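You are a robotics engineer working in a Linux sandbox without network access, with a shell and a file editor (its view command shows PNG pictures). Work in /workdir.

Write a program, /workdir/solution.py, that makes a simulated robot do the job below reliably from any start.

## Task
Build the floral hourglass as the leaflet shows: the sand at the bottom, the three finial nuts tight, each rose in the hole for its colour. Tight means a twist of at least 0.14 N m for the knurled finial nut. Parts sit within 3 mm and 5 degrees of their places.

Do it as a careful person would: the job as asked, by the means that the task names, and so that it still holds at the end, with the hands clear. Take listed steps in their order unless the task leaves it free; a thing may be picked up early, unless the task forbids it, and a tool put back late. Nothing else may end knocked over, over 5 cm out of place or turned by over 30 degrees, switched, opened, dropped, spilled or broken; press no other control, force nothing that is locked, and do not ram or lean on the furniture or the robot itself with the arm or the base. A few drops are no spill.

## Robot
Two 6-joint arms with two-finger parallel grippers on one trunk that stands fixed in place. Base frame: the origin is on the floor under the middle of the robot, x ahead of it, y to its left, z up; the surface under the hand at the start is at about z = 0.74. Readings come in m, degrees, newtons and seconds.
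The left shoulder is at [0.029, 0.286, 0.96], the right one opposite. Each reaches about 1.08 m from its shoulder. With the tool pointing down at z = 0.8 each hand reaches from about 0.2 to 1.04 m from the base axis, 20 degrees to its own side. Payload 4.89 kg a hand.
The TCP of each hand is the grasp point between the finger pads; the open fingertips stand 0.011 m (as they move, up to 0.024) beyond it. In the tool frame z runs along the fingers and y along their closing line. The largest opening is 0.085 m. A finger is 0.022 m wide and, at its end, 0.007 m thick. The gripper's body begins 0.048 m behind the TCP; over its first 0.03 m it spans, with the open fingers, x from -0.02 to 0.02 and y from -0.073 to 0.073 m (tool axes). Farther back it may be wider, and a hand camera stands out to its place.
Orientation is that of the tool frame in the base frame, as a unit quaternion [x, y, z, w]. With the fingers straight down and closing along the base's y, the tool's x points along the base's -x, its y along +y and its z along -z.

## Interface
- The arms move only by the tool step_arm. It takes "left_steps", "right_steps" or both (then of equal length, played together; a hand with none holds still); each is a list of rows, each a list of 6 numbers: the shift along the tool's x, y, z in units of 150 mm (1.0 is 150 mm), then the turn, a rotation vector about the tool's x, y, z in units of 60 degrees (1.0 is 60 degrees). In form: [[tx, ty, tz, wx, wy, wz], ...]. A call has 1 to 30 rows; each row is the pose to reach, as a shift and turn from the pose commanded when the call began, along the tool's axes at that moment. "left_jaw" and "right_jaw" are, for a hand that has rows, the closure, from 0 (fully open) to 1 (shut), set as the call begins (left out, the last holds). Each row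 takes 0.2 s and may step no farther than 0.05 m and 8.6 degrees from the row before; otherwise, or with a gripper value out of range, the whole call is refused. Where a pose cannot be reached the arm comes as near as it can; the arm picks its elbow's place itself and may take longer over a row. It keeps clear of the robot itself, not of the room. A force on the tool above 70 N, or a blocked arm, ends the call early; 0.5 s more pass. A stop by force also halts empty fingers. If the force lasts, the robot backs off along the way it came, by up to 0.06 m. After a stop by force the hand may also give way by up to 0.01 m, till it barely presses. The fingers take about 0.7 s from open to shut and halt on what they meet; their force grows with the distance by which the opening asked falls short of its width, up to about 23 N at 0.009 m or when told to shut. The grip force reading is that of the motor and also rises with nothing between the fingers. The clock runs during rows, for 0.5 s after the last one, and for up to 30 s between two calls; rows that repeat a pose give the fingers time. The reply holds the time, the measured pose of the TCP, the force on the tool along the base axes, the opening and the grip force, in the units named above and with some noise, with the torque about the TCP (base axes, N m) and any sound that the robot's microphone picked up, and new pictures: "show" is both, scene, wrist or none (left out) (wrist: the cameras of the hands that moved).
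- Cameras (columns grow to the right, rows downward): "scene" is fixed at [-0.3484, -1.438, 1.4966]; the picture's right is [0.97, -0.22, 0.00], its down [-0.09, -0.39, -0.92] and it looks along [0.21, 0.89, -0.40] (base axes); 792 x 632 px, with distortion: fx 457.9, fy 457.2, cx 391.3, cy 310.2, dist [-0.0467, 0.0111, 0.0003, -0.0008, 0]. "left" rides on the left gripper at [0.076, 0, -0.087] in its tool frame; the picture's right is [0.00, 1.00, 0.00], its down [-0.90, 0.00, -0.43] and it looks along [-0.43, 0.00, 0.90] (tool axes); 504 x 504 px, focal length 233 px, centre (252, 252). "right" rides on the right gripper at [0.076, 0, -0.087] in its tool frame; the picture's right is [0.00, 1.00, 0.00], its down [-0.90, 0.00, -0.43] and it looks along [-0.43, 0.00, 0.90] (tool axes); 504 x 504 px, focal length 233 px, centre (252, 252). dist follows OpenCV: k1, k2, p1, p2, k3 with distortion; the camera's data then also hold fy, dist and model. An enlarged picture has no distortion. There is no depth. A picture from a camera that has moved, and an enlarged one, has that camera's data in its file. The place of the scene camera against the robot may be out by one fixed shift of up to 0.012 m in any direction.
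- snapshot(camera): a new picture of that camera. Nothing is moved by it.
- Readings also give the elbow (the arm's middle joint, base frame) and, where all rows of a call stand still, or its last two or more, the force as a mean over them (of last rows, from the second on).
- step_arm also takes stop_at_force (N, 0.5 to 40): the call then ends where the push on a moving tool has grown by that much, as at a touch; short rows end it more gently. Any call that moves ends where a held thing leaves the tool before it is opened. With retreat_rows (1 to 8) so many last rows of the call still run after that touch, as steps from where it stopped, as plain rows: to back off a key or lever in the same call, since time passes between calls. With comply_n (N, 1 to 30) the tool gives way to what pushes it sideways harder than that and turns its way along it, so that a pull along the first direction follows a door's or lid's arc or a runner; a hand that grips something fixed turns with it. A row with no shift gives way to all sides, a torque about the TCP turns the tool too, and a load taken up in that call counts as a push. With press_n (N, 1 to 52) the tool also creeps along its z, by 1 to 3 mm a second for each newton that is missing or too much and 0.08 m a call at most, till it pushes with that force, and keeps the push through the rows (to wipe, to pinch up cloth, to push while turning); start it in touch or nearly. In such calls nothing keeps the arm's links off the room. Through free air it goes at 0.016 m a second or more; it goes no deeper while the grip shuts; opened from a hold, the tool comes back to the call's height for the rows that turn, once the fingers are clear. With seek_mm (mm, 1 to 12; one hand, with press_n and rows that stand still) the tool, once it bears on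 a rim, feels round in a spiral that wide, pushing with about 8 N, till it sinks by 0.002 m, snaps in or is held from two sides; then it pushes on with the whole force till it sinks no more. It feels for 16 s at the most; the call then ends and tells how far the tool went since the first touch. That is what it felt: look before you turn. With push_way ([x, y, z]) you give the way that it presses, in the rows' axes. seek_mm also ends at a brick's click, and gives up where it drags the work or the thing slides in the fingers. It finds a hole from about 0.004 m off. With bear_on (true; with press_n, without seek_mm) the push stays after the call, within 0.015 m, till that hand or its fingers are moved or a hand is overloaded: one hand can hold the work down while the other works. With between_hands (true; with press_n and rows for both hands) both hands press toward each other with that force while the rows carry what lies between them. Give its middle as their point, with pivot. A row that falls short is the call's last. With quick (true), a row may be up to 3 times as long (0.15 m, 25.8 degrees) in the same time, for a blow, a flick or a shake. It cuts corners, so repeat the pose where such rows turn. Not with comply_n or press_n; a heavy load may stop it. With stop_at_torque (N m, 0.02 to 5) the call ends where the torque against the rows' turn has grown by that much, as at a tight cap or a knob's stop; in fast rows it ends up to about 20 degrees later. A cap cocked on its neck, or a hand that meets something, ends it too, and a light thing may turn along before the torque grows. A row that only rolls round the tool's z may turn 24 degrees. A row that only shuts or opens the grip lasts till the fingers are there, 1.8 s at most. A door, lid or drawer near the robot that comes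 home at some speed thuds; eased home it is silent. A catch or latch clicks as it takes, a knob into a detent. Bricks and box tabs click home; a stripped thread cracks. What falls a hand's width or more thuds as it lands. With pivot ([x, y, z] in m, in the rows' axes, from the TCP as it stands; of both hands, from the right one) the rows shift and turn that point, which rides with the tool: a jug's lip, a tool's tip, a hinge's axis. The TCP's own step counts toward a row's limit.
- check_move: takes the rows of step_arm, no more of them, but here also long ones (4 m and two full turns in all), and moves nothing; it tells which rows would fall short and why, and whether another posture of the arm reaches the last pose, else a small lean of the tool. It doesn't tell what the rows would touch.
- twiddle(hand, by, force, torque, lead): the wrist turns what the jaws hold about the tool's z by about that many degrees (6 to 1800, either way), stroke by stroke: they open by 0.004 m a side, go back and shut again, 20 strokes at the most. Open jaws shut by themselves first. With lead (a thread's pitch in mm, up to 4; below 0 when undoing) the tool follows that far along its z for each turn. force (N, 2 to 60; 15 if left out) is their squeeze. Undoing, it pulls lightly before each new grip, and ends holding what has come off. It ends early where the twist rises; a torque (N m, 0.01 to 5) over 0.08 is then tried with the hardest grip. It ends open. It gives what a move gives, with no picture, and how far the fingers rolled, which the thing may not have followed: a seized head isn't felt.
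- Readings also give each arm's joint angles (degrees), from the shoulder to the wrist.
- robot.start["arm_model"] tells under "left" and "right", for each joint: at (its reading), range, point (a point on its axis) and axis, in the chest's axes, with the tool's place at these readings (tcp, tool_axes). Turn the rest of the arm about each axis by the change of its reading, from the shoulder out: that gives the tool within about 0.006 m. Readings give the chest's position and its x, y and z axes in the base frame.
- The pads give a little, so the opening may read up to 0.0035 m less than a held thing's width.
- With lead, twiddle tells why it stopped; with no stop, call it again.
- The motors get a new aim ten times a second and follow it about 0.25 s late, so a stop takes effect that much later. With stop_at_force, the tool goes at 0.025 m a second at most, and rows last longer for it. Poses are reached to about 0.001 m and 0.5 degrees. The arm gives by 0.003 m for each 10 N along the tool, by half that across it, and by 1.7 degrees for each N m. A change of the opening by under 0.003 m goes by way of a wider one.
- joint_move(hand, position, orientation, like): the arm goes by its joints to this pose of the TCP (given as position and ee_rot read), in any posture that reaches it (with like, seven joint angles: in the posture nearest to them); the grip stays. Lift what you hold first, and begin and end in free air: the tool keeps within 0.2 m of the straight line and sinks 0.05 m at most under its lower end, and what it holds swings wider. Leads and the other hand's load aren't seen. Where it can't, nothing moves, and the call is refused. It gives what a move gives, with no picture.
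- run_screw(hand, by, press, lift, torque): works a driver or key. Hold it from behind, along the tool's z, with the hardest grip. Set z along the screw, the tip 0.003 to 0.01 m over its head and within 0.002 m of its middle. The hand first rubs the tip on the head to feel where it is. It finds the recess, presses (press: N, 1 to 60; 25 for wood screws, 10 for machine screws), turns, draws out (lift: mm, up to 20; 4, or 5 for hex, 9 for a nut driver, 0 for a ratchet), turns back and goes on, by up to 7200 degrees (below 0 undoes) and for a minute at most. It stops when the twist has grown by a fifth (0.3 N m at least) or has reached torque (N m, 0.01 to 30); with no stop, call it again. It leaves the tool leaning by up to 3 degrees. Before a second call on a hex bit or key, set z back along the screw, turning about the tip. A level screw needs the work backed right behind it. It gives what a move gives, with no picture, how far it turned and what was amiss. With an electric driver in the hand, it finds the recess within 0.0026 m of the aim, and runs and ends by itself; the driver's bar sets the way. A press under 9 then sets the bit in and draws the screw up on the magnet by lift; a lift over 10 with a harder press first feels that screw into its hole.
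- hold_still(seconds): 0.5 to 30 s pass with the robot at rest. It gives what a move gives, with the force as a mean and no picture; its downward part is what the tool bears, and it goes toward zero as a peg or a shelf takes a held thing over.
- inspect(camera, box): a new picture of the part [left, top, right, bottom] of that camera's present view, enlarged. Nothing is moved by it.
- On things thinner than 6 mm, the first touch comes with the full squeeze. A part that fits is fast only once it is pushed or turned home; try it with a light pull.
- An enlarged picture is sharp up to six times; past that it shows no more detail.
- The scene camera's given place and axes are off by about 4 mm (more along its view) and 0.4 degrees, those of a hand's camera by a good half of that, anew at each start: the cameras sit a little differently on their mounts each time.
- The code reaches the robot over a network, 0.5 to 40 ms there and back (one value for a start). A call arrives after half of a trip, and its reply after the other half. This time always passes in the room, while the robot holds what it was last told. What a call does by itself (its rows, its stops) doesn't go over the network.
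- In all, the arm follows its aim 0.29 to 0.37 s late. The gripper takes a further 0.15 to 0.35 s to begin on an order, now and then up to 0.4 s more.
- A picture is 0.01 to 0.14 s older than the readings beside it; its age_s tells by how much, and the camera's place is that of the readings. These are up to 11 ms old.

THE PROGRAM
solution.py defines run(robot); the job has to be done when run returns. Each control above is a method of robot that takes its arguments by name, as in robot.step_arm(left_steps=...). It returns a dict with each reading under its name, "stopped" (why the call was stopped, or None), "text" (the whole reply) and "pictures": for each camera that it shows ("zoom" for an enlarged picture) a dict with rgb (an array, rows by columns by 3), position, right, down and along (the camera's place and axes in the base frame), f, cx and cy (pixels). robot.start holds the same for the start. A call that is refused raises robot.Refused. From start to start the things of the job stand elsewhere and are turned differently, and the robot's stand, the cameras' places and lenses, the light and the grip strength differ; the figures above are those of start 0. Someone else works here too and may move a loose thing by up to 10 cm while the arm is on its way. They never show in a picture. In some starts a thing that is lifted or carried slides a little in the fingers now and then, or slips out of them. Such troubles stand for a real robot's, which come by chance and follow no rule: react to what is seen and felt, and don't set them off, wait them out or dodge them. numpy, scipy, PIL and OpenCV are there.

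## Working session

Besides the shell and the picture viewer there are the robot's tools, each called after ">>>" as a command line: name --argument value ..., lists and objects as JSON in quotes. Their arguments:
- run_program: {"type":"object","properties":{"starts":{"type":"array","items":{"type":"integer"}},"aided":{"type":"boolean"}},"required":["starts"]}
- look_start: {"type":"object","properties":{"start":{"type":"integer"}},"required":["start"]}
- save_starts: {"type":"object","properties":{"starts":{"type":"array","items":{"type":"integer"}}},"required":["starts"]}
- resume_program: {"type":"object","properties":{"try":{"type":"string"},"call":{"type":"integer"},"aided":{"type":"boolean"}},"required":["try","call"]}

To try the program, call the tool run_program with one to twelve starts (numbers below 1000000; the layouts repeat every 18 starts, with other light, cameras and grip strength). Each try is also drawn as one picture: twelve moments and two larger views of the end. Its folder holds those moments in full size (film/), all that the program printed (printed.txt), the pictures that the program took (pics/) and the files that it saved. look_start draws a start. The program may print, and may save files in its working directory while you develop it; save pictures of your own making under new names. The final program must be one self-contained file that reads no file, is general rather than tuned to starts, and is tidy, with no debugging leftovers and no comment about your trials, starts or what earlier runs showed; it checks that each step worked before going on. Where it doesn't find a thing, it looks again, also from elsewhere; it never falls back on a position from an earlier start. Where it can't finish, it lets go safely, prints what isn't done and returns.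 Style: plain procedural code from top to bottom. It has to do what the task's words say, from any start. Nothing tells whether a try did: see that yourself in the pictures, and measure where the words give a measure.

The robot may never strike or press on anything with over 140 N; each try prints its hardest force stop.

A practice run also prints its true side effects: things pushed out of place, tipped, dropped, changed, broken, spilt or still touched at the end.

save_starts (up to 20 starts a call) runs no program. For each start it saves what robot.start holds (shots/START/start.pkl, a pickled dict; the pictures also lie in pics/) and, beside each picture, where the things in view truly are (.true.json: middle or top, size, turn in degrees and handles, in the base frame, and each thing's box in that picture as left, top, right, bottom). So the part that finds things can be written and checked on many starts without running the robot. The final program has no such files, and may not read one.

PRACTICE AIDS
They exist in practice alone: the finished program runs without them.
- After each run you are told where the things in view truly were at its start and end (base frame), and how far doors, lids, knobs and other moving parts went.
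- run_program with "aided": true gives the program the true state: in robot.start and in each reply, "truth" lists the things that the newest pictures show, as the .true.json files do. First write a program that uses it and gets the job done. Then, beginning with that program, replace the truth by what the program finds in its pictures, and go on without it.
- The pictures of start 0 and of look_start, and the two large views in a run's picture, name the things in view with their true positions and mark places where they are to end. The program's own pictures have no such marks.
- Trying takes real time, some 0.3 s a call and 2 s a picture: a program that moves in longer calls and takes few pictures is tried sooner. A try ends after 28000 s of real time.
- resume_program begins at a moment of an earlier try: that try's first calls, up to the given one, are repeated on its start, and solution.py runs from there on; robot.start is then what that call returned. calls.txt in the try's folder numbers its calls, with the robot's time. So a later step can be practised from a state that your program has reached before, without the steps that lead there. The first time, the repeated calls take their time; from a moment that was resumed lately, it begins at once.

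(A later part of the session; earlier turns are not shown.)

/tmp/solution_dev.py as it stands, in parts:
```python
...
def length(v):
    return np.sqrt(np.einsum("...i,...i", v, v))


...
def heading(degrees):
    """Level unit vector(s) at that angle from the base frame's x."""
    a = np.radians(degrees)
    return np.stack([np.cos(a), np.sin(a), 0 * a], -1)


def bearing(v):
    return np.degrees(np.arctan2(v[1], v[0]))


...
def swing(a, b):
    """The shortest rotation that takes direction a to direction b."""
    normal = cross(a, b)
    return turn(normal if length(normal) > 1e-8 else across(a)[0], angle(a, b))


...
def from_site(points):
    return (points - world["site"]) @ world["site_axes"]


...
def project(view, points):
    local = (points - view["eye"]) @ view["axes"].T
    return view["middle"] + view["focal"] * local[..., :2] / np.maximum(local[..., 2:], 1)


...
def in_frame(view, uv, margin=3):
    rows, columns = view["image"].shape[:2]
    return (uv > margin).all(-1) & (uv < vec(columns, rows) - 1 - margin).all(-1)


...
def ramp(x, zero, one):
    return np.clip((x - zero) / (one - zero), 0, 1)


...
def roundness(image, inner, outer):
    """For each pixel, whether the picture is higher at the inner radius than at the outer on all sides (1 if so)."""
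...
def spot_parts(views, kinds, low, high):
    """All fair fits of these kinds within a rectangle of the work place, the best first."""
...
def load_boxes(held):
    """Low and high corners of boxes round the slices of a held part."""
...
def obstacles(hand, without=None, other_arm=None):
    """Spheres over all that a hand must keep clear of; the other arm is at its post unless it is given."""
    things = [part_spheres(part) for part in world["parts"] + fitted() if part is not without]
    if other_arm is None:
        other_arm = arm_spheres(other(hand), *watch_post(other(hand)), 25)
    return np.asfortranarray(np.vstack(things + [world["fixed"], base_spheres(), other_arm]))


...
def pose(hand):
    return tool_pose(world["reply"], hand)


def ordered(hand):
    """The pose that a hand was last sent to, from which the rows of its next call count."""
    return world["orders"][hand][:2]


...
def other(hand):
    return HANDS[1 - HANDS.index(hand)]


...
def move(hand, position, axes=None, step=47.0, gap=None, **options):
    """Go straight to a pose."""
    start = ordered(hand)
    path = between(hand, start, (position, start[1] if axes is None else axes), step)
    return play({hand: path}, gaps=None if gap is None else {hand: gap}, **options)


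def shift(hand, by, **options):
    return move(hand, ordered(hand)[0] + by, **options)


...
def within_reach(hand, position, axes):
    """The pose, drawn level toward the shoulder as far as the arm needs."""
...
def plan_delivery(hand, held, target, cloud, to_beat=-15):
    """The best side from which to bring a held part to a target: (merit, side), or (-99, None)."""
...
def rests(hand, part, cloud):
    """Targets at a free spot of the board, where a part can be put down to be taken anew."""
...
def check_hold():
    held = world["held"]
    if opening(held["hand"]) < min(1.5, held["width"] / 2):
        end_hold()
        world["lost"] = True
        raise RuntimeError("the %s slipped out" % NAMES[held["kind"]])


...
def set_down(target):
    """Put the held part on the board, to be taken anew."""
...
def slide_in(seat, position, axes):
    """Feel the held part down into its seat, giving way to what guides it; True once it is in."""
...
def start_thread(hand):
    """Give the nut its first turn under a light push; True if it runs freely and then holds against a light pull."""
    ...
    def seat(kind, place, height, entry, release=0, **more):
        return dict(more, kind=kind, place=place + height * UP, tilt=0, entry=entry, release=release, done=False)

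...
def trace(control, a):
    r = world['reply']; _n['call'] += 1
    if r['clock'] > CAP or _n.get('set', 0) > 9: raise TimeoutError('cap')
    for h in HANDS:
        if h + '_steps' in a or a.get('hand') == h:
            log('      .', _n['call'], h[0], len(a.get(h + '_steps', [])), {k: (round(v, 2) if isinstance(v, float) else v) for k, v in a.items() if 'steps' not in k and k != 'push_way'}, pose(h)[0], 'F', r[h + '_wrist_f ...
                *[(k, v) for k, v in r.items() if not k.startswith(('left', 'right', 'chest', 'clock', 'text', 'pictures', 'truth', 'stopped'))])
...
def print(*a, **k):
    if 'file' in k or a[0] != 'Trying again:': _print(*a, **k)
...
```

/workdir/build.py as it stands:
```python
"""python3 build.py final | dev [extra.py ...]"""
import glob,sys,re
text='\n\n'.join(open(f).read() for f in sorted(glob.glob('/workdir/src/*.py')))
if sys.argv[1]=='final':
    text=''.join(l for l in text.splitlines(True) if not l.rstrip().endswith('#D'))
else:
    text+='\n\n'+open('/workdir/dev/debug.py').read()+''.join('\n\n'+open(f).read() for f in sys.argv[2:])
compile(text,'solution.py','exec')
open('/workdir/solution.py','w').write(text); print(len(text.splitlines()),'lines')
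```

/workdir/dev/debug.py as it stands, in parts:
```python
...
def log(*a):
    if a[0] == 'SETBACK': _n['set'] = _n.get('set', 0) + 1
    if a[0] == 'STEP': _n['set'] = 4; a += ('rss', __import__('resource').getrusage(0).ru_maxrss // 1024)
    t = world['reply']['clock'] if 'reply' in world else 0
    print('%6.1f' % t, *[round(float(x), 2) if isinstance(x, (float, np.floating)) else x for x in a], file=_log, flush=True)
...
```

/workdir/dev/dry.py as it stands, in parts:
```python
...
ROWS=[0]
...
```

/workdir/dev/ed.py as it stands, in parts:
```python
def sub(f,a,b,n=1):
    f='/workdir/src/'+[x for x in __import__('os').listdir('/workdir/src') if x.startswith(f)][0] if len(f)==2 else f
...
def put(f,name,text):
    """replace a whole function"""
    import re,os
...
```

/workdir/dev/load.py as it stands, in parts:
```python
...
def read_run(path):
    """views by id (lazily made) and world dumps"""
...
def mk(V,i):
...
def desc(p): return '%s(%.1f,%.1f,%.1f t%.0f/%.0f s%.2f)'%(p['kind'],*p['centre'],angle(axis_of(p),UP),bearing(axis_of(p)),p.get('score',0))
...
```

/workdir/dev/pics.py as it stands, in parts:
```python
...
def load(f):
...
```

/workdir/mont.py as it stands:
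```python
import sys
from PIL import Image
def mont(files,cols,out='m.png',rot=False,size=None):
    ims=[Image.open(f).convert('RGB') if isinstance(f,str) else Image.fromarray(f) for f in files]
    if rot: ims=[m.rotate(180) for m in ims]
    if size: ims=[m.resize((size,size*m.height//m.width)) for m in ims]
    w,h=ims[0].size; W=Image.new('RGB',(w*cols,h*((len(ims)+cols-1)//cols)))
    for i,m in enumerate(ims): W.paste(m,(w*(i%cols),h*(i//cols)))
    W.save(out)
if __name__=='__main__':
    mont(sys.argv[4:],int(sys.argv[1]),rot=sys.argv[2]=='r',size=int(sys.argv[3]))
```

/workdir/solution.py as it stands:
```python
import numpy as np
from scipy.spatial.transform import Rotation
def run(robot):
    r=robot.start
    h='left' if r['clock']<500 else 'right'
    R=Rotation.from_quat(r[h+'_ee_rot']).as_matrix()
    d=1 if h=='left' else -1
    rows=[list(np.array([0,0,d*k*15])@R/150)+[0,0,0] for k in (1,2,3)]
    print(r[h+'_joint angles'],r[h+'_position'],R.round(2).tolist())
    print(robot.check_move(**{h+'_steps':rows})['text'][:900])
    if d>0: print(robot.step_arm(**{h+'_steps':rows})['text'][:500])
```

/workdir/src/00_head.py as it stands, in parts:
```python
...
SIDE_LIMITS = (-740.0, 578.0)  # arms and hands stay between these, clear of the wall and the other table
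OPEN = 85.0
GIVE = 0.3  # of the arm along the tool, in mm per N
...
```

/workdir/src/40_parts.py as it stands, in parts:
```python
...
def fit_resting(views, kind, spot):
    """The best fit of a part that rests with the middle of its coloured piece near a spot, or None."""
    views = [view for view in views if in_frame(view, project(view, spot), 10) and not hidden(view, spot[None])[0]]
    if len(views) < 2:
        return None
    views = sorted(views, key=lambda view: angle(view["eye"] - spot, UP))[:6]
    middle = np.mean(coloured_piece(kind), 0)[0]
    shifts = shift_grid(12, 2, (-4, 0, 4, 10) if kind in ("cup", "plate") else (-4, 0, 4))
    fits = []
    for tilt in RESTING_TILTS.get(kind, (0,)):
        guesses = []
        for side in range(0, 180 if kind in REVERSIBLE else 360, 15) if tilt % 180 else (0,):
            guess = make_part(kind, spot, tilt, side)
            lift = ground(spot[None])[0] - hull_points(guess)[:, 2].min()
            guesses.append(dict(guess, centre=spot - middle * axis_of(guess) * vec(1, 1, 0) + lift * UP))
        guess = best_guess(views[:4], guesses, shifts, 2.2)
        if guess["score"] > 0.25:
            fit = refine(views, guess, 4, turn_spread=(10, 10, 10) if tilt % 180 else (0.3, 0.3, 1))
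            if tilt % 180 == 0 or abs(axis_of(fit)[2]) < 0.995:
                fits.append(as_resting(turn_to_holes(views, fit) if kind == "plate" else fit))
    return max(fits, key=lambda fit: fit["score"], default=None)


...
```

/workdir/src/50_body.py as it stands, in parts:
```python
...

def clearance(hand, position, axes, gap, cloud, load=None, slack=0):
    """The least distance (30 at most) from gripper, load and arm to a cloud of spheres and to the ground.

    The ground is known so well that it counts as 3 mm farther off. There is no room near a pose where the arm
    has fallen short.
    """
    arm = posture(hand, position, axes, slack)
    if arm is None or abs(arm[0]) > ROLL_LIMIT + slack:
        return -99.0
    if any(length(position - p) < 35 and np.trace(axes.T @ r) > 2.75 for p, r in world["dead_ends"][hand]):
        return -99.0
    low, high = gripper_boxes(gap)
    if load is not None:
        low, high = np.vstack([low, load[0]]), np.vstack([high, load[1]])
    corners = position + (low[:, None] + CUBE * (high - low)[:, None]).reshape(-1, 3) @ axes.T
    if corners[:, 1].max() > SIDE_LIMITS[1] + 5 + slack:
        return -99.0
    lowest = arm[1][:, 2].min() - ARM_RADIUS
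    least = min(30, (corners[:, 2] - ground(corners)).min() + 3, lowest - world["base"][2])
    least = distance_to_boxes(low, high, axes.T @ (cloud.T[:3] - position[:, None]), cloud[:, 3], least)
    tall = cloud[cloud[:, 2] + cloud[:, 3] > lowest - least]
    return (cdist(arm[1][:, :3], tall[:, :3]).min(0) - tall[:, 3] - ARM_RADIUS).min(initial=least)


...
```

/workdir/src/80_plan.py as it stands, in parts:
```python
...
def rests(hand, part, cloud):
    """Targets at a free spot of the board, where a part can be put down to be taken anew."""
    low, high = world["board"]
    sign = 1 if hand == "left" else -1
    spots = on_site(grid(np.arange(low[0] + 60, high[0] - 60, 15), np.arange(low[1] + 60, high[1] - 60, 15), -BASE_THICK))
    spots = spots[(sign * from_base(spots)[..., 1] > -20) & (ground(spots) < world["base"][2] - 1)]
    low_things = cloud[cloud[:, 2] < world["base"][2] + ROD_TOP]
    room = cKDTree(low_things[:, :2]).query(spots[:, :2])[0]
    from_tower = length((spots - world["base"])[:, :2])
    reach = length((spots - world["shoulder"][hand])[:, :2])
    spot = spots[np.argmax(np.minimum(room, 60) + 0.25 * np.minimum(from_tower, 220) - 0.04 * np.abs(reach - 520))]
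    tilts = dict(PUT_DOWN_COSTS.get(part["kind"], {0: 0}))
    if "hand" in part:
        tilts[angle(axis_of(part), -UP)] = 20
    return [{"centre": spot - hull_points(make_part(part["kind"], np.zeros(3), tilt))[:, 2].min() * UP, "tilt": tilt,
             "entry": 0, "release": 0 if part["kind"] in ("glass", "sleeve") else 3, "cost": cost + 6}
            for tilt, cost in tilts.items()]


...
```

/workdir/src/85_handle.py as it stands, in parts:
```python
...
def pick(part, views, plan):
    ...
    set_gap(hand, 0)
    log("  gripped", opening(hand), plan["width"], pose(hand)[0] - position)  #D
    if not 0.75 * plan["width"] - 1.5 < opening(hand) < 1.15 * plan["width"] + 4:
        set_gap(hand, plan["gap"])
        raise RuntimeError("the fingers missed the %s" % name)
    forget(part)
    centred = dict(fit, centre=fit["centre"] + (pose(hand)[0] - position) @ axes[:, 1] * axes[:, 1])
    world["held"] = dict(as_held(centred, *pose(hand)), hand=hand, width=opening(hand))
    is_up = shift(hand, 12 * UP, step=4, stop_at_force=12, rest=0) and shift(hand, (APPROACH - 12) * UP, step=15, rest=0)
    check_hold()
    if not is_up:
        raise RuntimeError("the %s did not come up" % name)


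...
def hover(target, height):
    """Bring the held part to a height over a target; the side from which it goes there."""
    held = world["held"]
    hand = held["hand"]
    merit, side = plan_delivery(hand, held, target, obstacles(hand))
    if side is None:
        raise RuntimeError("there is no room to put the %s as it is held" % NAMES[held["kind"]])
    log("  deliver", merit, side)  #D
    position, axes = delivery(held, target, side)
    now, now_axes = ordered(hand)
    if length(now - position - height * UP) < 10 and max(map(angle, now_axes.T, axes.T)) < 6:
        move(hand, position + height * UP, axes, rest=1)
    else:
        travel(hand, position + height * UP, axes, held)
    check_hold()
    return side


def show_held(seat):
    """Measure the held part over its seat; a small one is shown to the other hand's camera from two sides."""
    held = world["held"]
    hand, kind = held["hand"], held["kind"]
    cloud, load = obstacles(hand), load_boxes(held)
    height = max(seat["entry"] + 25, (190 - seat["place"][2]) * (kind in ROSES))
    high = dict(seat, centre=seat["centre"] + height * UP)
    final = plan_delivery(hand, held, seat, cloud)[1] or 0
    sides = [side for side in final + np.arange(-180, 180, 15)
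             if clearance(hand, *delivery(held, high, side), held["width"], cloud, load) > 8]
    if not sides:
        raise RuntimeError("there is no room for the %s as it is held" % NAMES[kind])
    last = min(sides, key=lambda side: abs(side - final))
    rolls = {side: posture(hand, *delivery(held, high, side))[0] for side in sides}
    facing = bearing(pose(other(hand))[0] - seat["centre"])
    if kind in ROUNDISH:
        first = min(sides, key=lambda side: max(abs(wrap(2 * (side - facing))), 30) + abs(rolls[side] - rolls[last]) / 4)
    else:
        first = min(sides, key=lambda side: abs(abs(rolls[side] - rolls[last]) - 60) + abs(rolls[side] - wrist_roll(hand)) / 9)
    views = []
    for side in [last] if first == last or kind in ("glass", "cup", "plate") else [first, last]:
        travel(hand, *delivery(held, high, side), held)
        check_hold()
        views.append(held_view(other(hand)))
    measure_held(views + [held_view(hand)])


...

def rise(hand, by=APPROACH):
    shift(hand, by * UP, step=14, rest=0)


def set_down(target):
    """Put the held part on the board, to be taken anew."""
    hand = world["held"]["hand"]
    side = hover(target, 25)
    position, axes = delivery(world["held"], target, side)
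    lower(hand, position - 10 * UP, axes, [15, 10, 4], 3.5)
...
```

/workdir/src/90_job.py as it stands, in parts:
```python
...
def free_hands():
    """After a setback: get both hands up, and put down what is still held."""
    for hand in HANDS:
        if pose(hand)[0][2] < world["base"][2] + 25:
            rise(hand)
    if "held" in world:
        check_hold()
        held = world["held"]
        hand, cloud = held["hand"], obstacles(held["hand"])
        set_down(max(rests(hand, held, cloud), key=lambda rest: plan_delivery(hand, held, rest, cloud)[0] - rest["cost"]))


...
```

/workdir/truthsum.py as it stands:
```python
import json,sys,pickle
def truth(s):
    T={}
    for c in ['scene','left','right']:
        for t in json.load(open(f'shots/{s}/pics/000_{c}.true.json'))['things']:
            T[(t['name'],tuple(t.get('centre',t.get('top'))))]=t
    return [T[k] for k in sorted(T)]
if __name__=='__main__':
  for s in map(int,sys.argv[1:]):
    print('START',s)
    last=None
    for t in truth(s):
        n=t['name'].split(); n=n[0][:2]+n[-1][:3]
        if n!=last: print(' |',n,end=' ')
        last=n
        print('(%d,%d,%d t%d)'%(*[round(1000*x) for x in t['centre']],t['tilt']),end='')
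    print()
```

```bash
cd /workdir && cat > /tmp/e5.py <<'EOF'
exec(open('/workdir/dev/ed.py').read())
sub('50','''    if arm is None or abs(arm[0]) > ROLL_LIMIT + slack:
        return -99.0
    if any(length(position - p) < 35 and np.trace(axes.T @ r) > 2.75 for p, r in world["dead_ends"][hand]):
        return -99.0
''','''    if arm is None or abs(arm[0]) > ROLL_LIMIT + slack or is_dead_end(hand, position, axes):
        return -99.0
''')
sub('50','''

    The ground is known so well that it counts as 3 mm farther off. There is no room near a pose where the arm
    has fallen short.
''','''

    The ground is known so well that it counts as 3 mm farther off.
''')
sub('50','def clearance(','''def is_dead_end(hand, position, axes):
    """Whether the arm has fallen short near this pose."""
    return any(length(position - p) < 35 and np.trace(axes.T @ r) > 2.75 for p, r in world["dead_ends"][hand])


def clearance(''')
sub('50','''        return None
    return roll, spheres''','''        return None
    if (np.abs(centres[:5]) < TRUNK_ROOM - slack).all(1).any():
        return None
    return roll, spheres''')
sub('00','OPEN = 85.0','TRUNK_ROOM = np.array([205.0, 320, 935])  # the wrists stay out of this box round the robot\'s own trunk\nOPEN = 85.0')
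put('85','rise','''
def rise(hand, by=APPROACH):
    """Draw a hand straight up; where the arm cannot follow, the tool is gently set upright on the way."""
    try:
        shift(hand, by * UP, step=14, rest=0)
    except RuntimeError:
        position, axes = ordered(hand)
        move(hand, *within_reach(hand, position + by * UP, swing(axes[:, 2], -UP) @ axes), step=5, stop_at_force=8)
''')
sub('90','''world["base"][2] + 25:''','''world["base"][2] + 25 or is_dead_end(hand, *pose(hand)):''')
EOF
python3 /tmp/e5.py; cat dev/dry.py; grep -h "SETBACK there is no room" -B12 runs/022_start9/log.txt runs/020_start6[24]/log.txt | grep "plan\|held \|SETB" | cut -c1-200;  grep -h "  plan\|SETBACK there" runs/022_start9/log.txt runs/020_start6[24]/log.txt | grep -B1 SETB | grep plan | cut -c1-150
```

```text
"""kinematic dry run of the planner"""
exec(open('/workdir/dev/load.py').read())
import os
VERB=os.environ.get('V')
def log(*a):
    if VERB or a[0]=='NO ROUTE': print(*a)
    if a[0]=='    route' and (a[2]<20 or a[1]>4): out.append('%s route%d/%d'%(kind,a[2],a[1]))
    if a[0]=='  ASIDE': out.append('ASIDE %s %s'%a[1:])
    if a[0]=='  plan' and (a[2]<-5): out.append('%s %s m%.1f %s lean%.0f %s'%(kind,a[1][0],a[2],str(a[3]).replace('np.float64','').replace(' ',''),a[5],'D' if a[6]=='direct' else 'S%d'%a[6]['tilt']))
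def dump(*a): pass
ROWS=[0]
def setpose(h,p,R,gap=None):
    r=world['reply']; r[h+'_position']=(p-world['mount'][h][7:])/1000; r[h+'_ee_rot']=Rotation.from_matrix(R).as_quat()
    a=posture(h,p,R,12); r[h+'_joint angles']=[a[0] if a else 0]; world['orders'][h]=(p,R,1)
    if gap is not None: r[h+'_finger_gap']=gap/1000
def play(paths,rest=2,gaps=None,**o):
    for h,p in paths.items(): setpose(h,*p[-1],(gaps or {}).get(h)); ROWS[0]+=len(p)+rest+2.5
    return True
def close_up(*a): return {}
held_view=lambda c:0; measure_held=lambda v:0
def look_closely(part):
    h=nearer_hand(part['centre']); make_way(h); near_views(h,part['centre'],extent(part['kind'])+50,part); part.setdefault('failed',[]); return part,[]
def pick(part,views,plan):
    h=plan['hand']; make_way(h); travel(h,plan['position']+APPROACH*UP,plan['axes'],gap=plan['gap'])
    forget(part); world['held']=dict(as_held(part,plan['position'],plan['axes']),hand=h,width=plan['width']); setpose(h,*pose(h),plan['width'])
for s in sys.argv[1:]:
    world.clear(); world.update(pickle.load(open(f'/workdir/dev/w{s}.pkl','rb'))); ROWS[0]=0
    world.update(reply={},orders={},seats=leaflet(),site=world['base'],site_axes=world['base_axes']); place_base(world['base'],world['base_axes'])
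    for h in HANDS: setpose(h,*watch_post(h),85)
    t0=time.time(); out=[]
    for seat in world['seats']:
        kind=seat['kind']
        for k in range(4):
          try:
            target=fetch(seat); held=world['held']; h=held['hand']
            if target is seat: show_held(seat)
            side=hover(target,target['entry']+22)
            p,R=delivery(held,target,side); setpose(h,p+(target['release']+APPROACH)*UP,R,held['width']+8); del world['held']
            if target is seat: break
            world['parts'].append(carried(held,p,R)); del world['parts'][-1]['hand']
            if target['tilt']<20: world['parts'][-1]['axes']=np.eye(3)
          except RuntimeError as e: out.append('ERR %s %s'%(kind,e)); break
        seat['done']=True
    for h in HANDS: make_way(h)
    print('==',s,'cpu %.0f travel %.0f'%(time.time()-t0,ROWS[0]*.2),'; '.join(out),flush=True)
 596.0   held [(array([ 0.2,  0.6, -0.3]), np.float64(2.4), [0.76, 0.66, 0.63]), (array([ 0.2,  0.6, -0.3]), np.float64(2.4), [0.76, 0.66, 0.63])] [168, 169, 170]
 596.0 SETBACK there is no room to put the bead as it is held
1781.6   held [(array([ 0.2, -2.6,  0.4]), np.float64(6.1), [0.68, 0.85, 0.84]), (array([ 0.2, -2.6,  0.4]), np.float64(6.1), [0.68, 0.85, 0.84])] [415, 416, 417]
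1781.6 SETBACK there is no room to put the pink rose as it is held
1049.0   held [(array([1. , 1.1, 0.1]), np.float64(2.3), [0.87, 0.89, 0.74]), (array([1. , 1.1, 0.1]), np.float64(2.3), [0.87, 0.89, 0.74])] [207, 208, 209]
1049.0 SETBACK there is no room to put the pink rose as it is held
 503.5   held [(array([ 1.8,  0.2, -0.8]), np.float64(0.4), [0.89, 0.0, 0.65]), (array([ 1.8,  0.2, -0.8]), np.float64(0.4), [0.89, 0.0, 0.65])] [154, 155, 156]
 503.5 SETBACK there is no room to put the sleeve as it is held
 579.6   plan left -3.2 ((8, 0, 0), 4.1, 0.1, -2.3) lean 7.98 direct
1756.9   plan right -2.76 ((40, 0, 0), 6.7, 0.6, -1.7) lean 14.68 direct
1028.5   plan right -2.75 ((48, 0, 0), 7.7, 0.2, -2.1) lean 16.11 direct
 480.7   plan left -13.63 ((-136, 2, -7), 3.6, 4.9, -7.0) lean 45.88 direct
```

```bash
cd /workdir && export OMP_NUM_THREADS=1 OPENBLAS_NUM_THREADS=1 && python3 - <<'EOF'
t=open('dev/dry.py').read()
t=t.replace("world.clear(); world.update(pickle.load(open(f'/workdir/dev/w{s}.pkl','rb'))); ROWS[0]=0","""f=open(f'/workdir/runs/{s}/views.pkl','rb')
    while True:
        x=pickle.load(f)
        if x[0]=='world': break
    world.clear(); world.update(x[2]); ROWS[0]=0""")
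t=t.replace("[a[0] if a else 0]","[(a[0] if a else 0)*(-1 if h=='left' else 1)]")
open('dev/dry.py','w').write(t)
EOF
(python3 dev/dry.py 022_start3 022_start8 022_start9 > /tmp/a.txt 2>&1 &  python3 dev/dry.py 022_start10 022_start17 020_start54 > /tmp/b.txt 2>&1; wait); cat /tmp/a.txt /tmp/b.txt
```

```text
== 022_start3 cpu 21 travel 318 pink l m-13.0 (((np.int64(126),24),0,0),7.3,6.1,-6.4) lean24 S66; cream r m-6.4 ((-48,1,0),6.5,3.5,-2.4) lean19 D
== 022_start8 cpu 48 travel 340 sleeve l m-12.5 ((-64,1,7),3.8,3.0,-8.0) lean25 S0; nut r m-8.2 ((16,1,0),6.1,1.3,-6.3) lean16 S0; cream r m-12.1 ((64,1,-3.5),2.4,1.9,-6.0) lean3 S66; cream r m-12.5 (((np.int64(126),16),0,0),5.2,5.3,-6.5) lean16 S80; pink r m-13.2 ((120,2,-3.5),12.0,5.2,-8.1) lean60 S80; orange r m-13.2 ((120,0,-7),4.1,4.5,-7.9) lean60 S80
== 022_start9 cpu 35 travel 361 glass l m-15.6 ((-72,1,-7),12.0,3.1,-12.5) lean13 S12; glass route10/4; nut r m-7.2 ((8,0,0),5.2,0.1,-6.4) lean8 S0; nut r m-17.3 ((-112,0,0),3.7,0.1,-15.6) lean8 S90; nut r m-10.7 ((-56,1,0),4.8,1.7,-8.3) lean34 S0; pink r m-12.4 ((64,0,0),1.4,0.2,-6.0) lean6 S66; pink route10/4; pink route10/4
== 022_start10 cpu 27 travel 327 sleeve l m-14.3 ((-136,2,-7),3.2,4.8,-7.0) lean44 D; pink r m-9.2 ((64,0,-3.5),4.3,2.4,-6.0) lean13 S66; cream r m-5.2 ((48,1,0),5.5,2.1,-2.4) lean15 D; cream r m-11.3 ((64,3,-7),5.1,4.2,-6.4) lean0 S66; pink r m-13.5 ((120,2,-3.5),12.0,5.3,-8.2) lean60 S80
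== 022_start17 cpu 43 travel 319 sleeve l m-8.5 ((32,2,-7),3.9,5.9,-1.4) lean59 D; nut r m-5.8 ((0,1,0),2.4,0.8,-0.7) lean0 D; nut r m-16.3 ((-120,0,0),7.9,0.0,-15.9) lean2 S90; nut r m-10.7 ((-56,1,0),4.8,1.7,-8.2) lean34 S0; cream r m-10.8 ((112,1,0),4.7,3.0,-7.0) lean40 S80; orange r m-13.5 ((144,2,0),9.0,2.6,-10.7) lean36 S90
== 020_start54 cpu 31 travel 336 glass l m-8.3 ((64,0,0),9.8,0.0,-8.1) lean6 S0; cream r m-11.6 (((np.int64(108),0),0,0),9.3,5.4,-6.0) lean0 S66; cream r m-13.3 ((80,3,-7),3.2,4.2,-6.5) lean3 S80; orange r m-13.3 ((144,2,0),12.0,2.6,-10.8) lean36 S90
```

```bash
cd /workdir && awk '$1>=1310' runs/022_start13/log.txt | grep "look\|plan\|gripped\|SETB\|found nut\|DROP\|left the" | cut -c1-190; echo; grep "look\|plan\|gripped\|SETB\|DROP\|left the" runs/022_start17/log.txt | grep -B4 "left the" | cut -c1-190; cat dev/vv.py dev/looks.py
```

```text
1316.5   look nut(487.3,-294.0,752.0 t90/-149 s0.61) -> nut(487.4,-291.2,750.1 t122/-1 s0.63) -0.46 [334, 335]
1316.5   plan right -17.16 ((112, 0, -3.5), 7.0, 1.0, -15.7) lean 9.72 {'centre': array([ 573.2, -264.7,  759.9]), 'tilt': 90, 'entry': 0, 'release': 3, 'cost': 15}
1321.4   last look nut(487.3,-291.2,750.1 t122/-1 s0.68) 0.67 336
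1327.5   gripped 22.4 21.8 [-0.4 -0.6  0.8]
1330.3 SETBACK the nut slipped out
1351.6   found nut(472.3,-292.7,753.8 t0/-99 s0.69)
1367.7   look nut(472.3,-292.7,753.8 t0/-99 s0.69) -> nut(471.7,-294.1,750.6 t87/-107 s0.62) -1.17 [355, 356]
1367.7   plan right -12.07 ((-64, 1, 0), 4.2, 1.4, -8.9) lean 22.69 {'centre': array([ 573.2, -264.7,  760. ]), 'tilt': 0, 'entry': 0, 'release': 3, 'cost': 6}
1375.7   last look nut(471.4,-294.1,750.8 t87/-108 s0.59) 0.54 357
1382.0   gripped 22.1 21.8 [-0.  -0.6  1.5]
1388.3 DROP nut 0 [ 468.1 -301.4  824.5]
1388.3 SETBACK the nut slipped out
    part, views = look_closely(next_part(seat["kind"]))

 148.5   look glass(800.9,96.9,764.2 t90/-47 s0.87) -> glass(800.6,97.5,763.9 t90/-47 s0.84) -1.39 [58, 59]
 148.5   plan left -16.51 ((88, 1, 0), 6.9, 0.9, -15.1) lean 2.28 {'centre': array([538. , 155.6, 773.5]), 'tilt': 90, 'entry': 0, 'release': 0, 'cost': 15}
 153.8   last look glass(800.6,97.5,764.1 t90/-47 s0.85) 0.86 60
 160.3   gripped 49.5 50 [0.2 0.  0.1]
 163.6       . 113 l 3 {} [775.  125.1 828.6] F [0.2, -0.5, 0.0] Tz 0.0 gap 0.0 j7 -33.8 stopped in row 3 (left hand): the held thing left the tool; the commanded pose is now the measured on
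"""vv.py run:id,id ... -> m.png of whole views"""
exec(open('/workdir/dev/load.py').read())
from PIL import Image
ims=[]; S=int(__import__('os').environ.get('S',330))
for a in sys.argv[1:]:
    r,ids=a.split(':'); V,W=read_run(r)
    for i in eval('['+ids+']'): ims.append(cv2.resize(cv2.imdecode(V[i][0]['rgb'],1),(S,S),interpolation=cv2.INTER_AREA))
n=min(len(ims),4 if len(ims)!=6 else 3); ims+=[ims[0]*0]*(-len(ims)%n)
Image.fromarray(np.vstack([np.hstack(ims[k:k+n]) for k in range(0,len(ims),n)])).save('/workdir/m.png')
"""logged close looks at a kind"""
exec(open('/workdir/dev/load.py').read())
import re
def looks(kind,runs):
    for r in runs:
        L=[l for l in open(f'/workdir/runs/{r}/log.txt') if '  look '+kind in l]
        if not L: continue
        V,W=read_run(r); world.update([w for w in W if w[0]=='survey'][0][1])
        for l in L:
            a,b=[[float(x) for x in m] for m in re.findall(r'\((\S+),(\S+),(\S+) t(\S+)/(\S+) s(\S+)\)',l)]
            yield r,float(l.split()[0]),make_part(kind,vec(*a[:3]),a[3],a[4]),dict(make_part(kind,vec(*b[:3]),b[3],b[4]),score=b[5]),[mk(V,i) for i in eval(l[l.rindex('['):])]
```

```bash
cd /workdir && export OMP_NUM_THREADS=1 OPENBLAS_NUM_THREADS=1 && awk '$1>=1327 && $1<1331' runs/022_start13/log.txt | grep " \. " | cut -c1-170; cat > /tmp/t.py <<'EOF'
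exec(open('/workdir/dev/load.py').read())
from PIL import Image
V,W=read_run('022_start13'); t,w,r=W[-1]; world.update(w); world['reply']=r
ims=[cv2.resize(mk(V,i)['rgb'],(250,250)) for i in (334,336,355,357)]
ids=sorted(V)[-18:]; views=[mk(V,i) for i in ids]; P=vec(468,-301,750)
vs=sorted([v for v in views if in_frame(v,project(v,P),30)],key=lambda v:length(project(v,P)-v['middle']))[:2]
im2=[]
for v in vs:
    im=v['rgb'].copy(); cv2.circle(im,tuple(project(v,P).astype(int)),20,(0,255,255),1); im2.append(cv2.resize(im,(500,500)))
Image.fromarray(np.vstack([np.hstack(ims),np.hstack(im2)])).save('/workdir/m.png')
print([desc(f) for f in spot_parts(views,['nut'],*WORK_AREA)])
EOF
python3 /tmp/t.py
```

```text
1327.5       . 842 r 1 {'right_jaw': 1.0} [ 484.2 -291.7  771.8] F [0.0, -0.1, 1.0] Tz 0.02 gap 22.4 j7 0.5 
1329.0       . 843 r 4 {'stop_at_force': 12} [ 483.9 -291.   783.7] F [0.2, -0.2, -1.5] Tz 0.01 gap 22.4 j7 0.5 
1330.3       . 844 r 3 {} [ 484.  -290.9  826.9] F [-0.1, -0.4, -0.1] Tz 0.01 gap 0.0 j7 0.5 
[]
```

View /workdir/m.png

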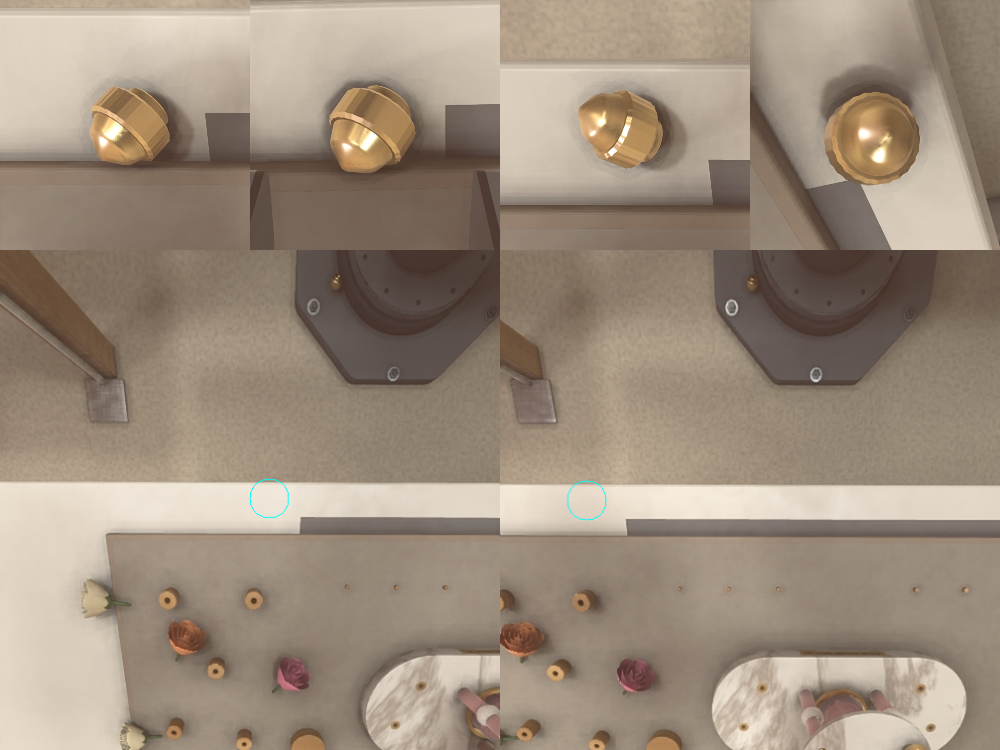

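```bash
cd /workdir && cat > /tmp/e6.py <<'EOF'
exec(open('/workdir/dev/ed.py').read())
sub('85','''    is_up = shift(hand, 12 * UP, step=4, stop_at_force=12, rest=0) and shift(hand, (APPROACH - 12) * UP, step=15, rest=0)
    check_hold()
    if not is_up:
        raise RuntimeError("the %s did not come up" % name)
''','''    is_up = shift(hand, 12 * UP, step=4, stop_at_force=12, rest=0) and lift_away(APPROACH - 12)
    check_hold()
    if not is_up:
        raise RuntimeError("the %s did not come up" % name)


def lift_away(height):
    """Raise the held part; from near the table's edge it goes in over the board, as far as there is room."""
    held = world["held"]
    hand = held["hand"]
    (position, axes), cloud, load = ordered(hand), obstacles(hand), load_boxes(held)
    inward = max(world["board"][0][0] + 60 - from_site(position)[0], 0) * world["site_axes"][:, 0]
    for share in (1, 0.6, 0.3, 0):
        way = height * UP + share * inward
        if all(clearance(hand, position + t * way, axes, held["width"], cloud, load) > 3 + 7 * t
               for t in np.linspace(0.125, 1, 8)):
            break
    log("  lift", way)  #D
    return shift(hand, way, step=20, rest=0)
''')
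EOF
python3 /tmp/e6.py; python3 build.py final; awk 'length>120{print FILENAME":"FNR": "length}' solution.py; python3 - <<'EOF'
import ast,re,collections
t=open('/workdir/solution.py').read(); tree=ast.parse(t)
loads=collections.Counter(n.id for n in ast.walk(tree) if isinstance(n,ast.Name) and isinstance(n.ctx,ast.Load))
for n in tree.body:
    if isinstance(n,ast.FunctionDef):
        if not loads[n.name]: print('unused fn',n.name)
        st={x.id for x in ast.walk(n) if isinstance(x,ast.Name) and isinstance(x.ctx,ast.Store)}|{a.arg for a in n.args.args}
        ld={x.id for x in ast.walk(n) if isinstance(x,ast.Name) and isinstance(x.ctx,ast.Load)}
        if st-ld-{'_'}: print(n.name,st-ld)
    elif isinstance(n,ast.Assign):
        for x in ast.walk(n):
            if isinstance(x,ast.Name) and isinstance(x.ctx,ast.Store) and not loads[x.id]: print('unused',x.id)
    elif isinstance(n,(ast.Import,ast.ImportFrom)):
        for a in n.names:
            if not loads[a.asname or a.name]: print('imp',a.name)
import builtins
defined={x.id for x in ast.walk(tree) if isinstance(x,ast.Name) and isinstance(x.ctx,ast.Store)}|{x.name for x in ast.walk(tree) if isinstance(x,(ast.FunctionDef,ast.ExceptHandler))}|{x.arg for x in ast.walk(tree) if isinstance(x,ast.arg)}|{x.asname or x.name for x in ast.walk(tree) if isinstance(x,ast.alias)}
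print('undefined',set(loads)-defined-set(dir(builtins)))
EOF
awk 'length>120' solution.py
```

```text
1960 lines
solution.py:93: 127
solution.py:117: 122
solution.py:672: 124
solution.py:1071: 122
solution.py:1400: 122
solution.py:1691: 121
solution.py:1693: 127
solution.py:1774: 125
solution.py:1893: 122
hover {'merit'}
undefined set()
GRIPS = {"glass": [(38, 11, 50), (-38, 11, 50)], "cup": [(0, 5, 58)], "sleeve": [(15, 7.5, 13.6), (12, 4, 13.6), (3, 4, 13.6)],
    "cream": lambda l, m, w: ramp(m, -0.018, -0.05) * ramp(m, -0.26, -0.18) * ramp(w, 0.26, 0.19) * ramp(w, -0.12, -0.05),
                spot = roundness(-light / 1.5, 0, 5 / CELL) if height > 12 else roundness(light, 0.6 * radius, 1.2 * radius)
                np.r_[(p - position) @ axes / 150, np.degrees(Rotation.from_matrix(axes.T @ r).as_rotvec()) / 60].tolist()
    spots = on_site(grid(np.arange(low[0] + 60, high[0] - 60, 15), np.arange(low[1] + 60, high[1] - 60, 15), -BASE_THICK))
        first = min(sides, key=lambda side: max(abs(wrap(2 * (side - facing))), 30) + abs(rolls[side] - rolls[last]) / 4)
        first = min(sides, key=lambda side: abs(abs(rolls[side] - rolls[last]) - 60) + abs(rolls[side] - wrist_roll(hand)) / 9)
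            if slide_in(seat, position + radius * heading(GOLDEN_ANGLE * k), axes) and (kind != "nut" or start_thread(hand)):
        set_down(max(rests(hand, held, cloud), key=lambda rest: plan_delivery(hand, held, rest, cloud)[0] - rest["cost"]))
```

```bash
cd /workdir && cat > /tmp/e7.py <<'EOF'
exec(open('/workdir/dev/ed.py').read())
sub('00','''GRIPS = {"glass": [(38, 11, 50), (-38, 11, 50)], "cup": [(0, 5, 58)], "sleeve": [(15, 7.5, 13.6), (12, 4, 13.6), (3, 4, 13.6)],
         "bead": [(0, 5, 20.6), (0, 3.5, 20.6)], "plate": [(3, 8, 24)], "nut": [(-3, 4.7, 21.8), (-1, 3.5, 21.8)],
''','''GRIPS = {"glass": [(38, 11, 50), (-38, 11, 50)], "cup": [(0, 5, 58)], "plate": [(3, 8, 24)],
         "sleeve": [(15, 7.5, 13.6), (12, 4, 13.6), (3, 4, 13.6)],
         "bead": [(0, 5, 20.6), (0, 3.5, 20.6)], "nut": [(-3, 4.7, 21.8), (-1, 3.5, 21.8)],
''')
sub('00','''ramp(m, -0.018, -0.05) * ramp(m, -0.26, -0.18) * ramp(w, 0.26, 0.19) * ramp(w, -0.12, -0.05),''','''(ramp(m, -0.018, -0.05) * ramp(m, -0.26, -0.18)
                              * ramp(w, 0.26, 0.19) * ramp(w, -0.12, -0.05)),''')
sub('40','''                spot = roundness(-light / 1.5, 0, 5 / CELL) if height > 12 else roundness(light, 0.6 * radius, 1.2 * radius)
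''','''                if height > 12:
                    spot = roundness(-light / 1.5, 0, 5 / CELL)
                else:
                    spot = roundness(light, 0.6 * radius, 1.2 * radius)
''')
sub('60','''[
                np.r_[(p - position) @ axes / 150, np.degrees(Rotation.from_matrix(axes.T @ r).as_rotvec()) / 60].tolist()
                for p, r in poses]''','''[step_row((p - position) @ axes, axes.T @ r) for p, r in poses]''')
sub('60','def play(','''def step_row(way, rotation):
    """A shift and a turn in the units of step_arm."""
    return np.r_[way / 150, np.degrees(Rotation.from_matrix(rotation).as_rotvec()) / 60].tolist()


def play(''')
sub('80','''    low, high = world["board"]
    sign''','''    low, high = world["board"] + vec([60], [-60])
    sign''')
sub('80','np.arange(low[0] + 60, high[0] - 60, 15), np.arange(low[1] + 60, high[1] - 60, 15)','np.arange(low[0], high[0], 15), np.arange(low[1], high[1], 15)')
sub('85','''    facing = bearing(pose(other(hand))[0] - seat["centre"])
''','''    apart = {side: abs(rolls[side] - rolls[last]) for side in sides}
    facing = bearing(pose(other(hand))[0] - seat["centre"])
''')
sub('85','30) + abs(rolls[side] - rolls[last]) / 4)','30) + apart[side] / 4)')
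sub('85','abs(abs(rolls[side] - rolls[last]) - 60)','abs(apart[side] - 60)')
sub('85','''            if slide_in(seat, position + radius * heading(GOLDEN_ANGLE * k), axes) and (kind != "nut" or start_thread(hand)):
''','''            is_in = slide_in(seat, position + radius * heading(GOLDEN_ANGLE * k), axes)
            if is_in and (kind != "nut" or start_thread(hand)):
''')
sub('85','''    merit, side = plan_delivery(hand, held, target, obstacles(hand))
''','''    side = plan_delivery(hand, held, target, obstacles(hand))[1]
''')
sub('85','log("  deliver", merit, side)','log("  deliver", side)')
sub('90','''        set_down(max(rests(hand, held, cloud), key=lambda rest: plan_delivery(hand, held, rest, cloud)[0] - rest["cost"]))
''','''        choices = rests(hand, held, cloud)
        set_down(max(choices, key=lambda rest: plan_delivery(hand, held, rest, cloud)[0] - rest["cost"]))
''')
EOF
python3 /tmp/e7.py; python3 build.py final; awk 'length>120' solution.py; python3 build.py dev
```

```text
1971 lines
2045 lines
```

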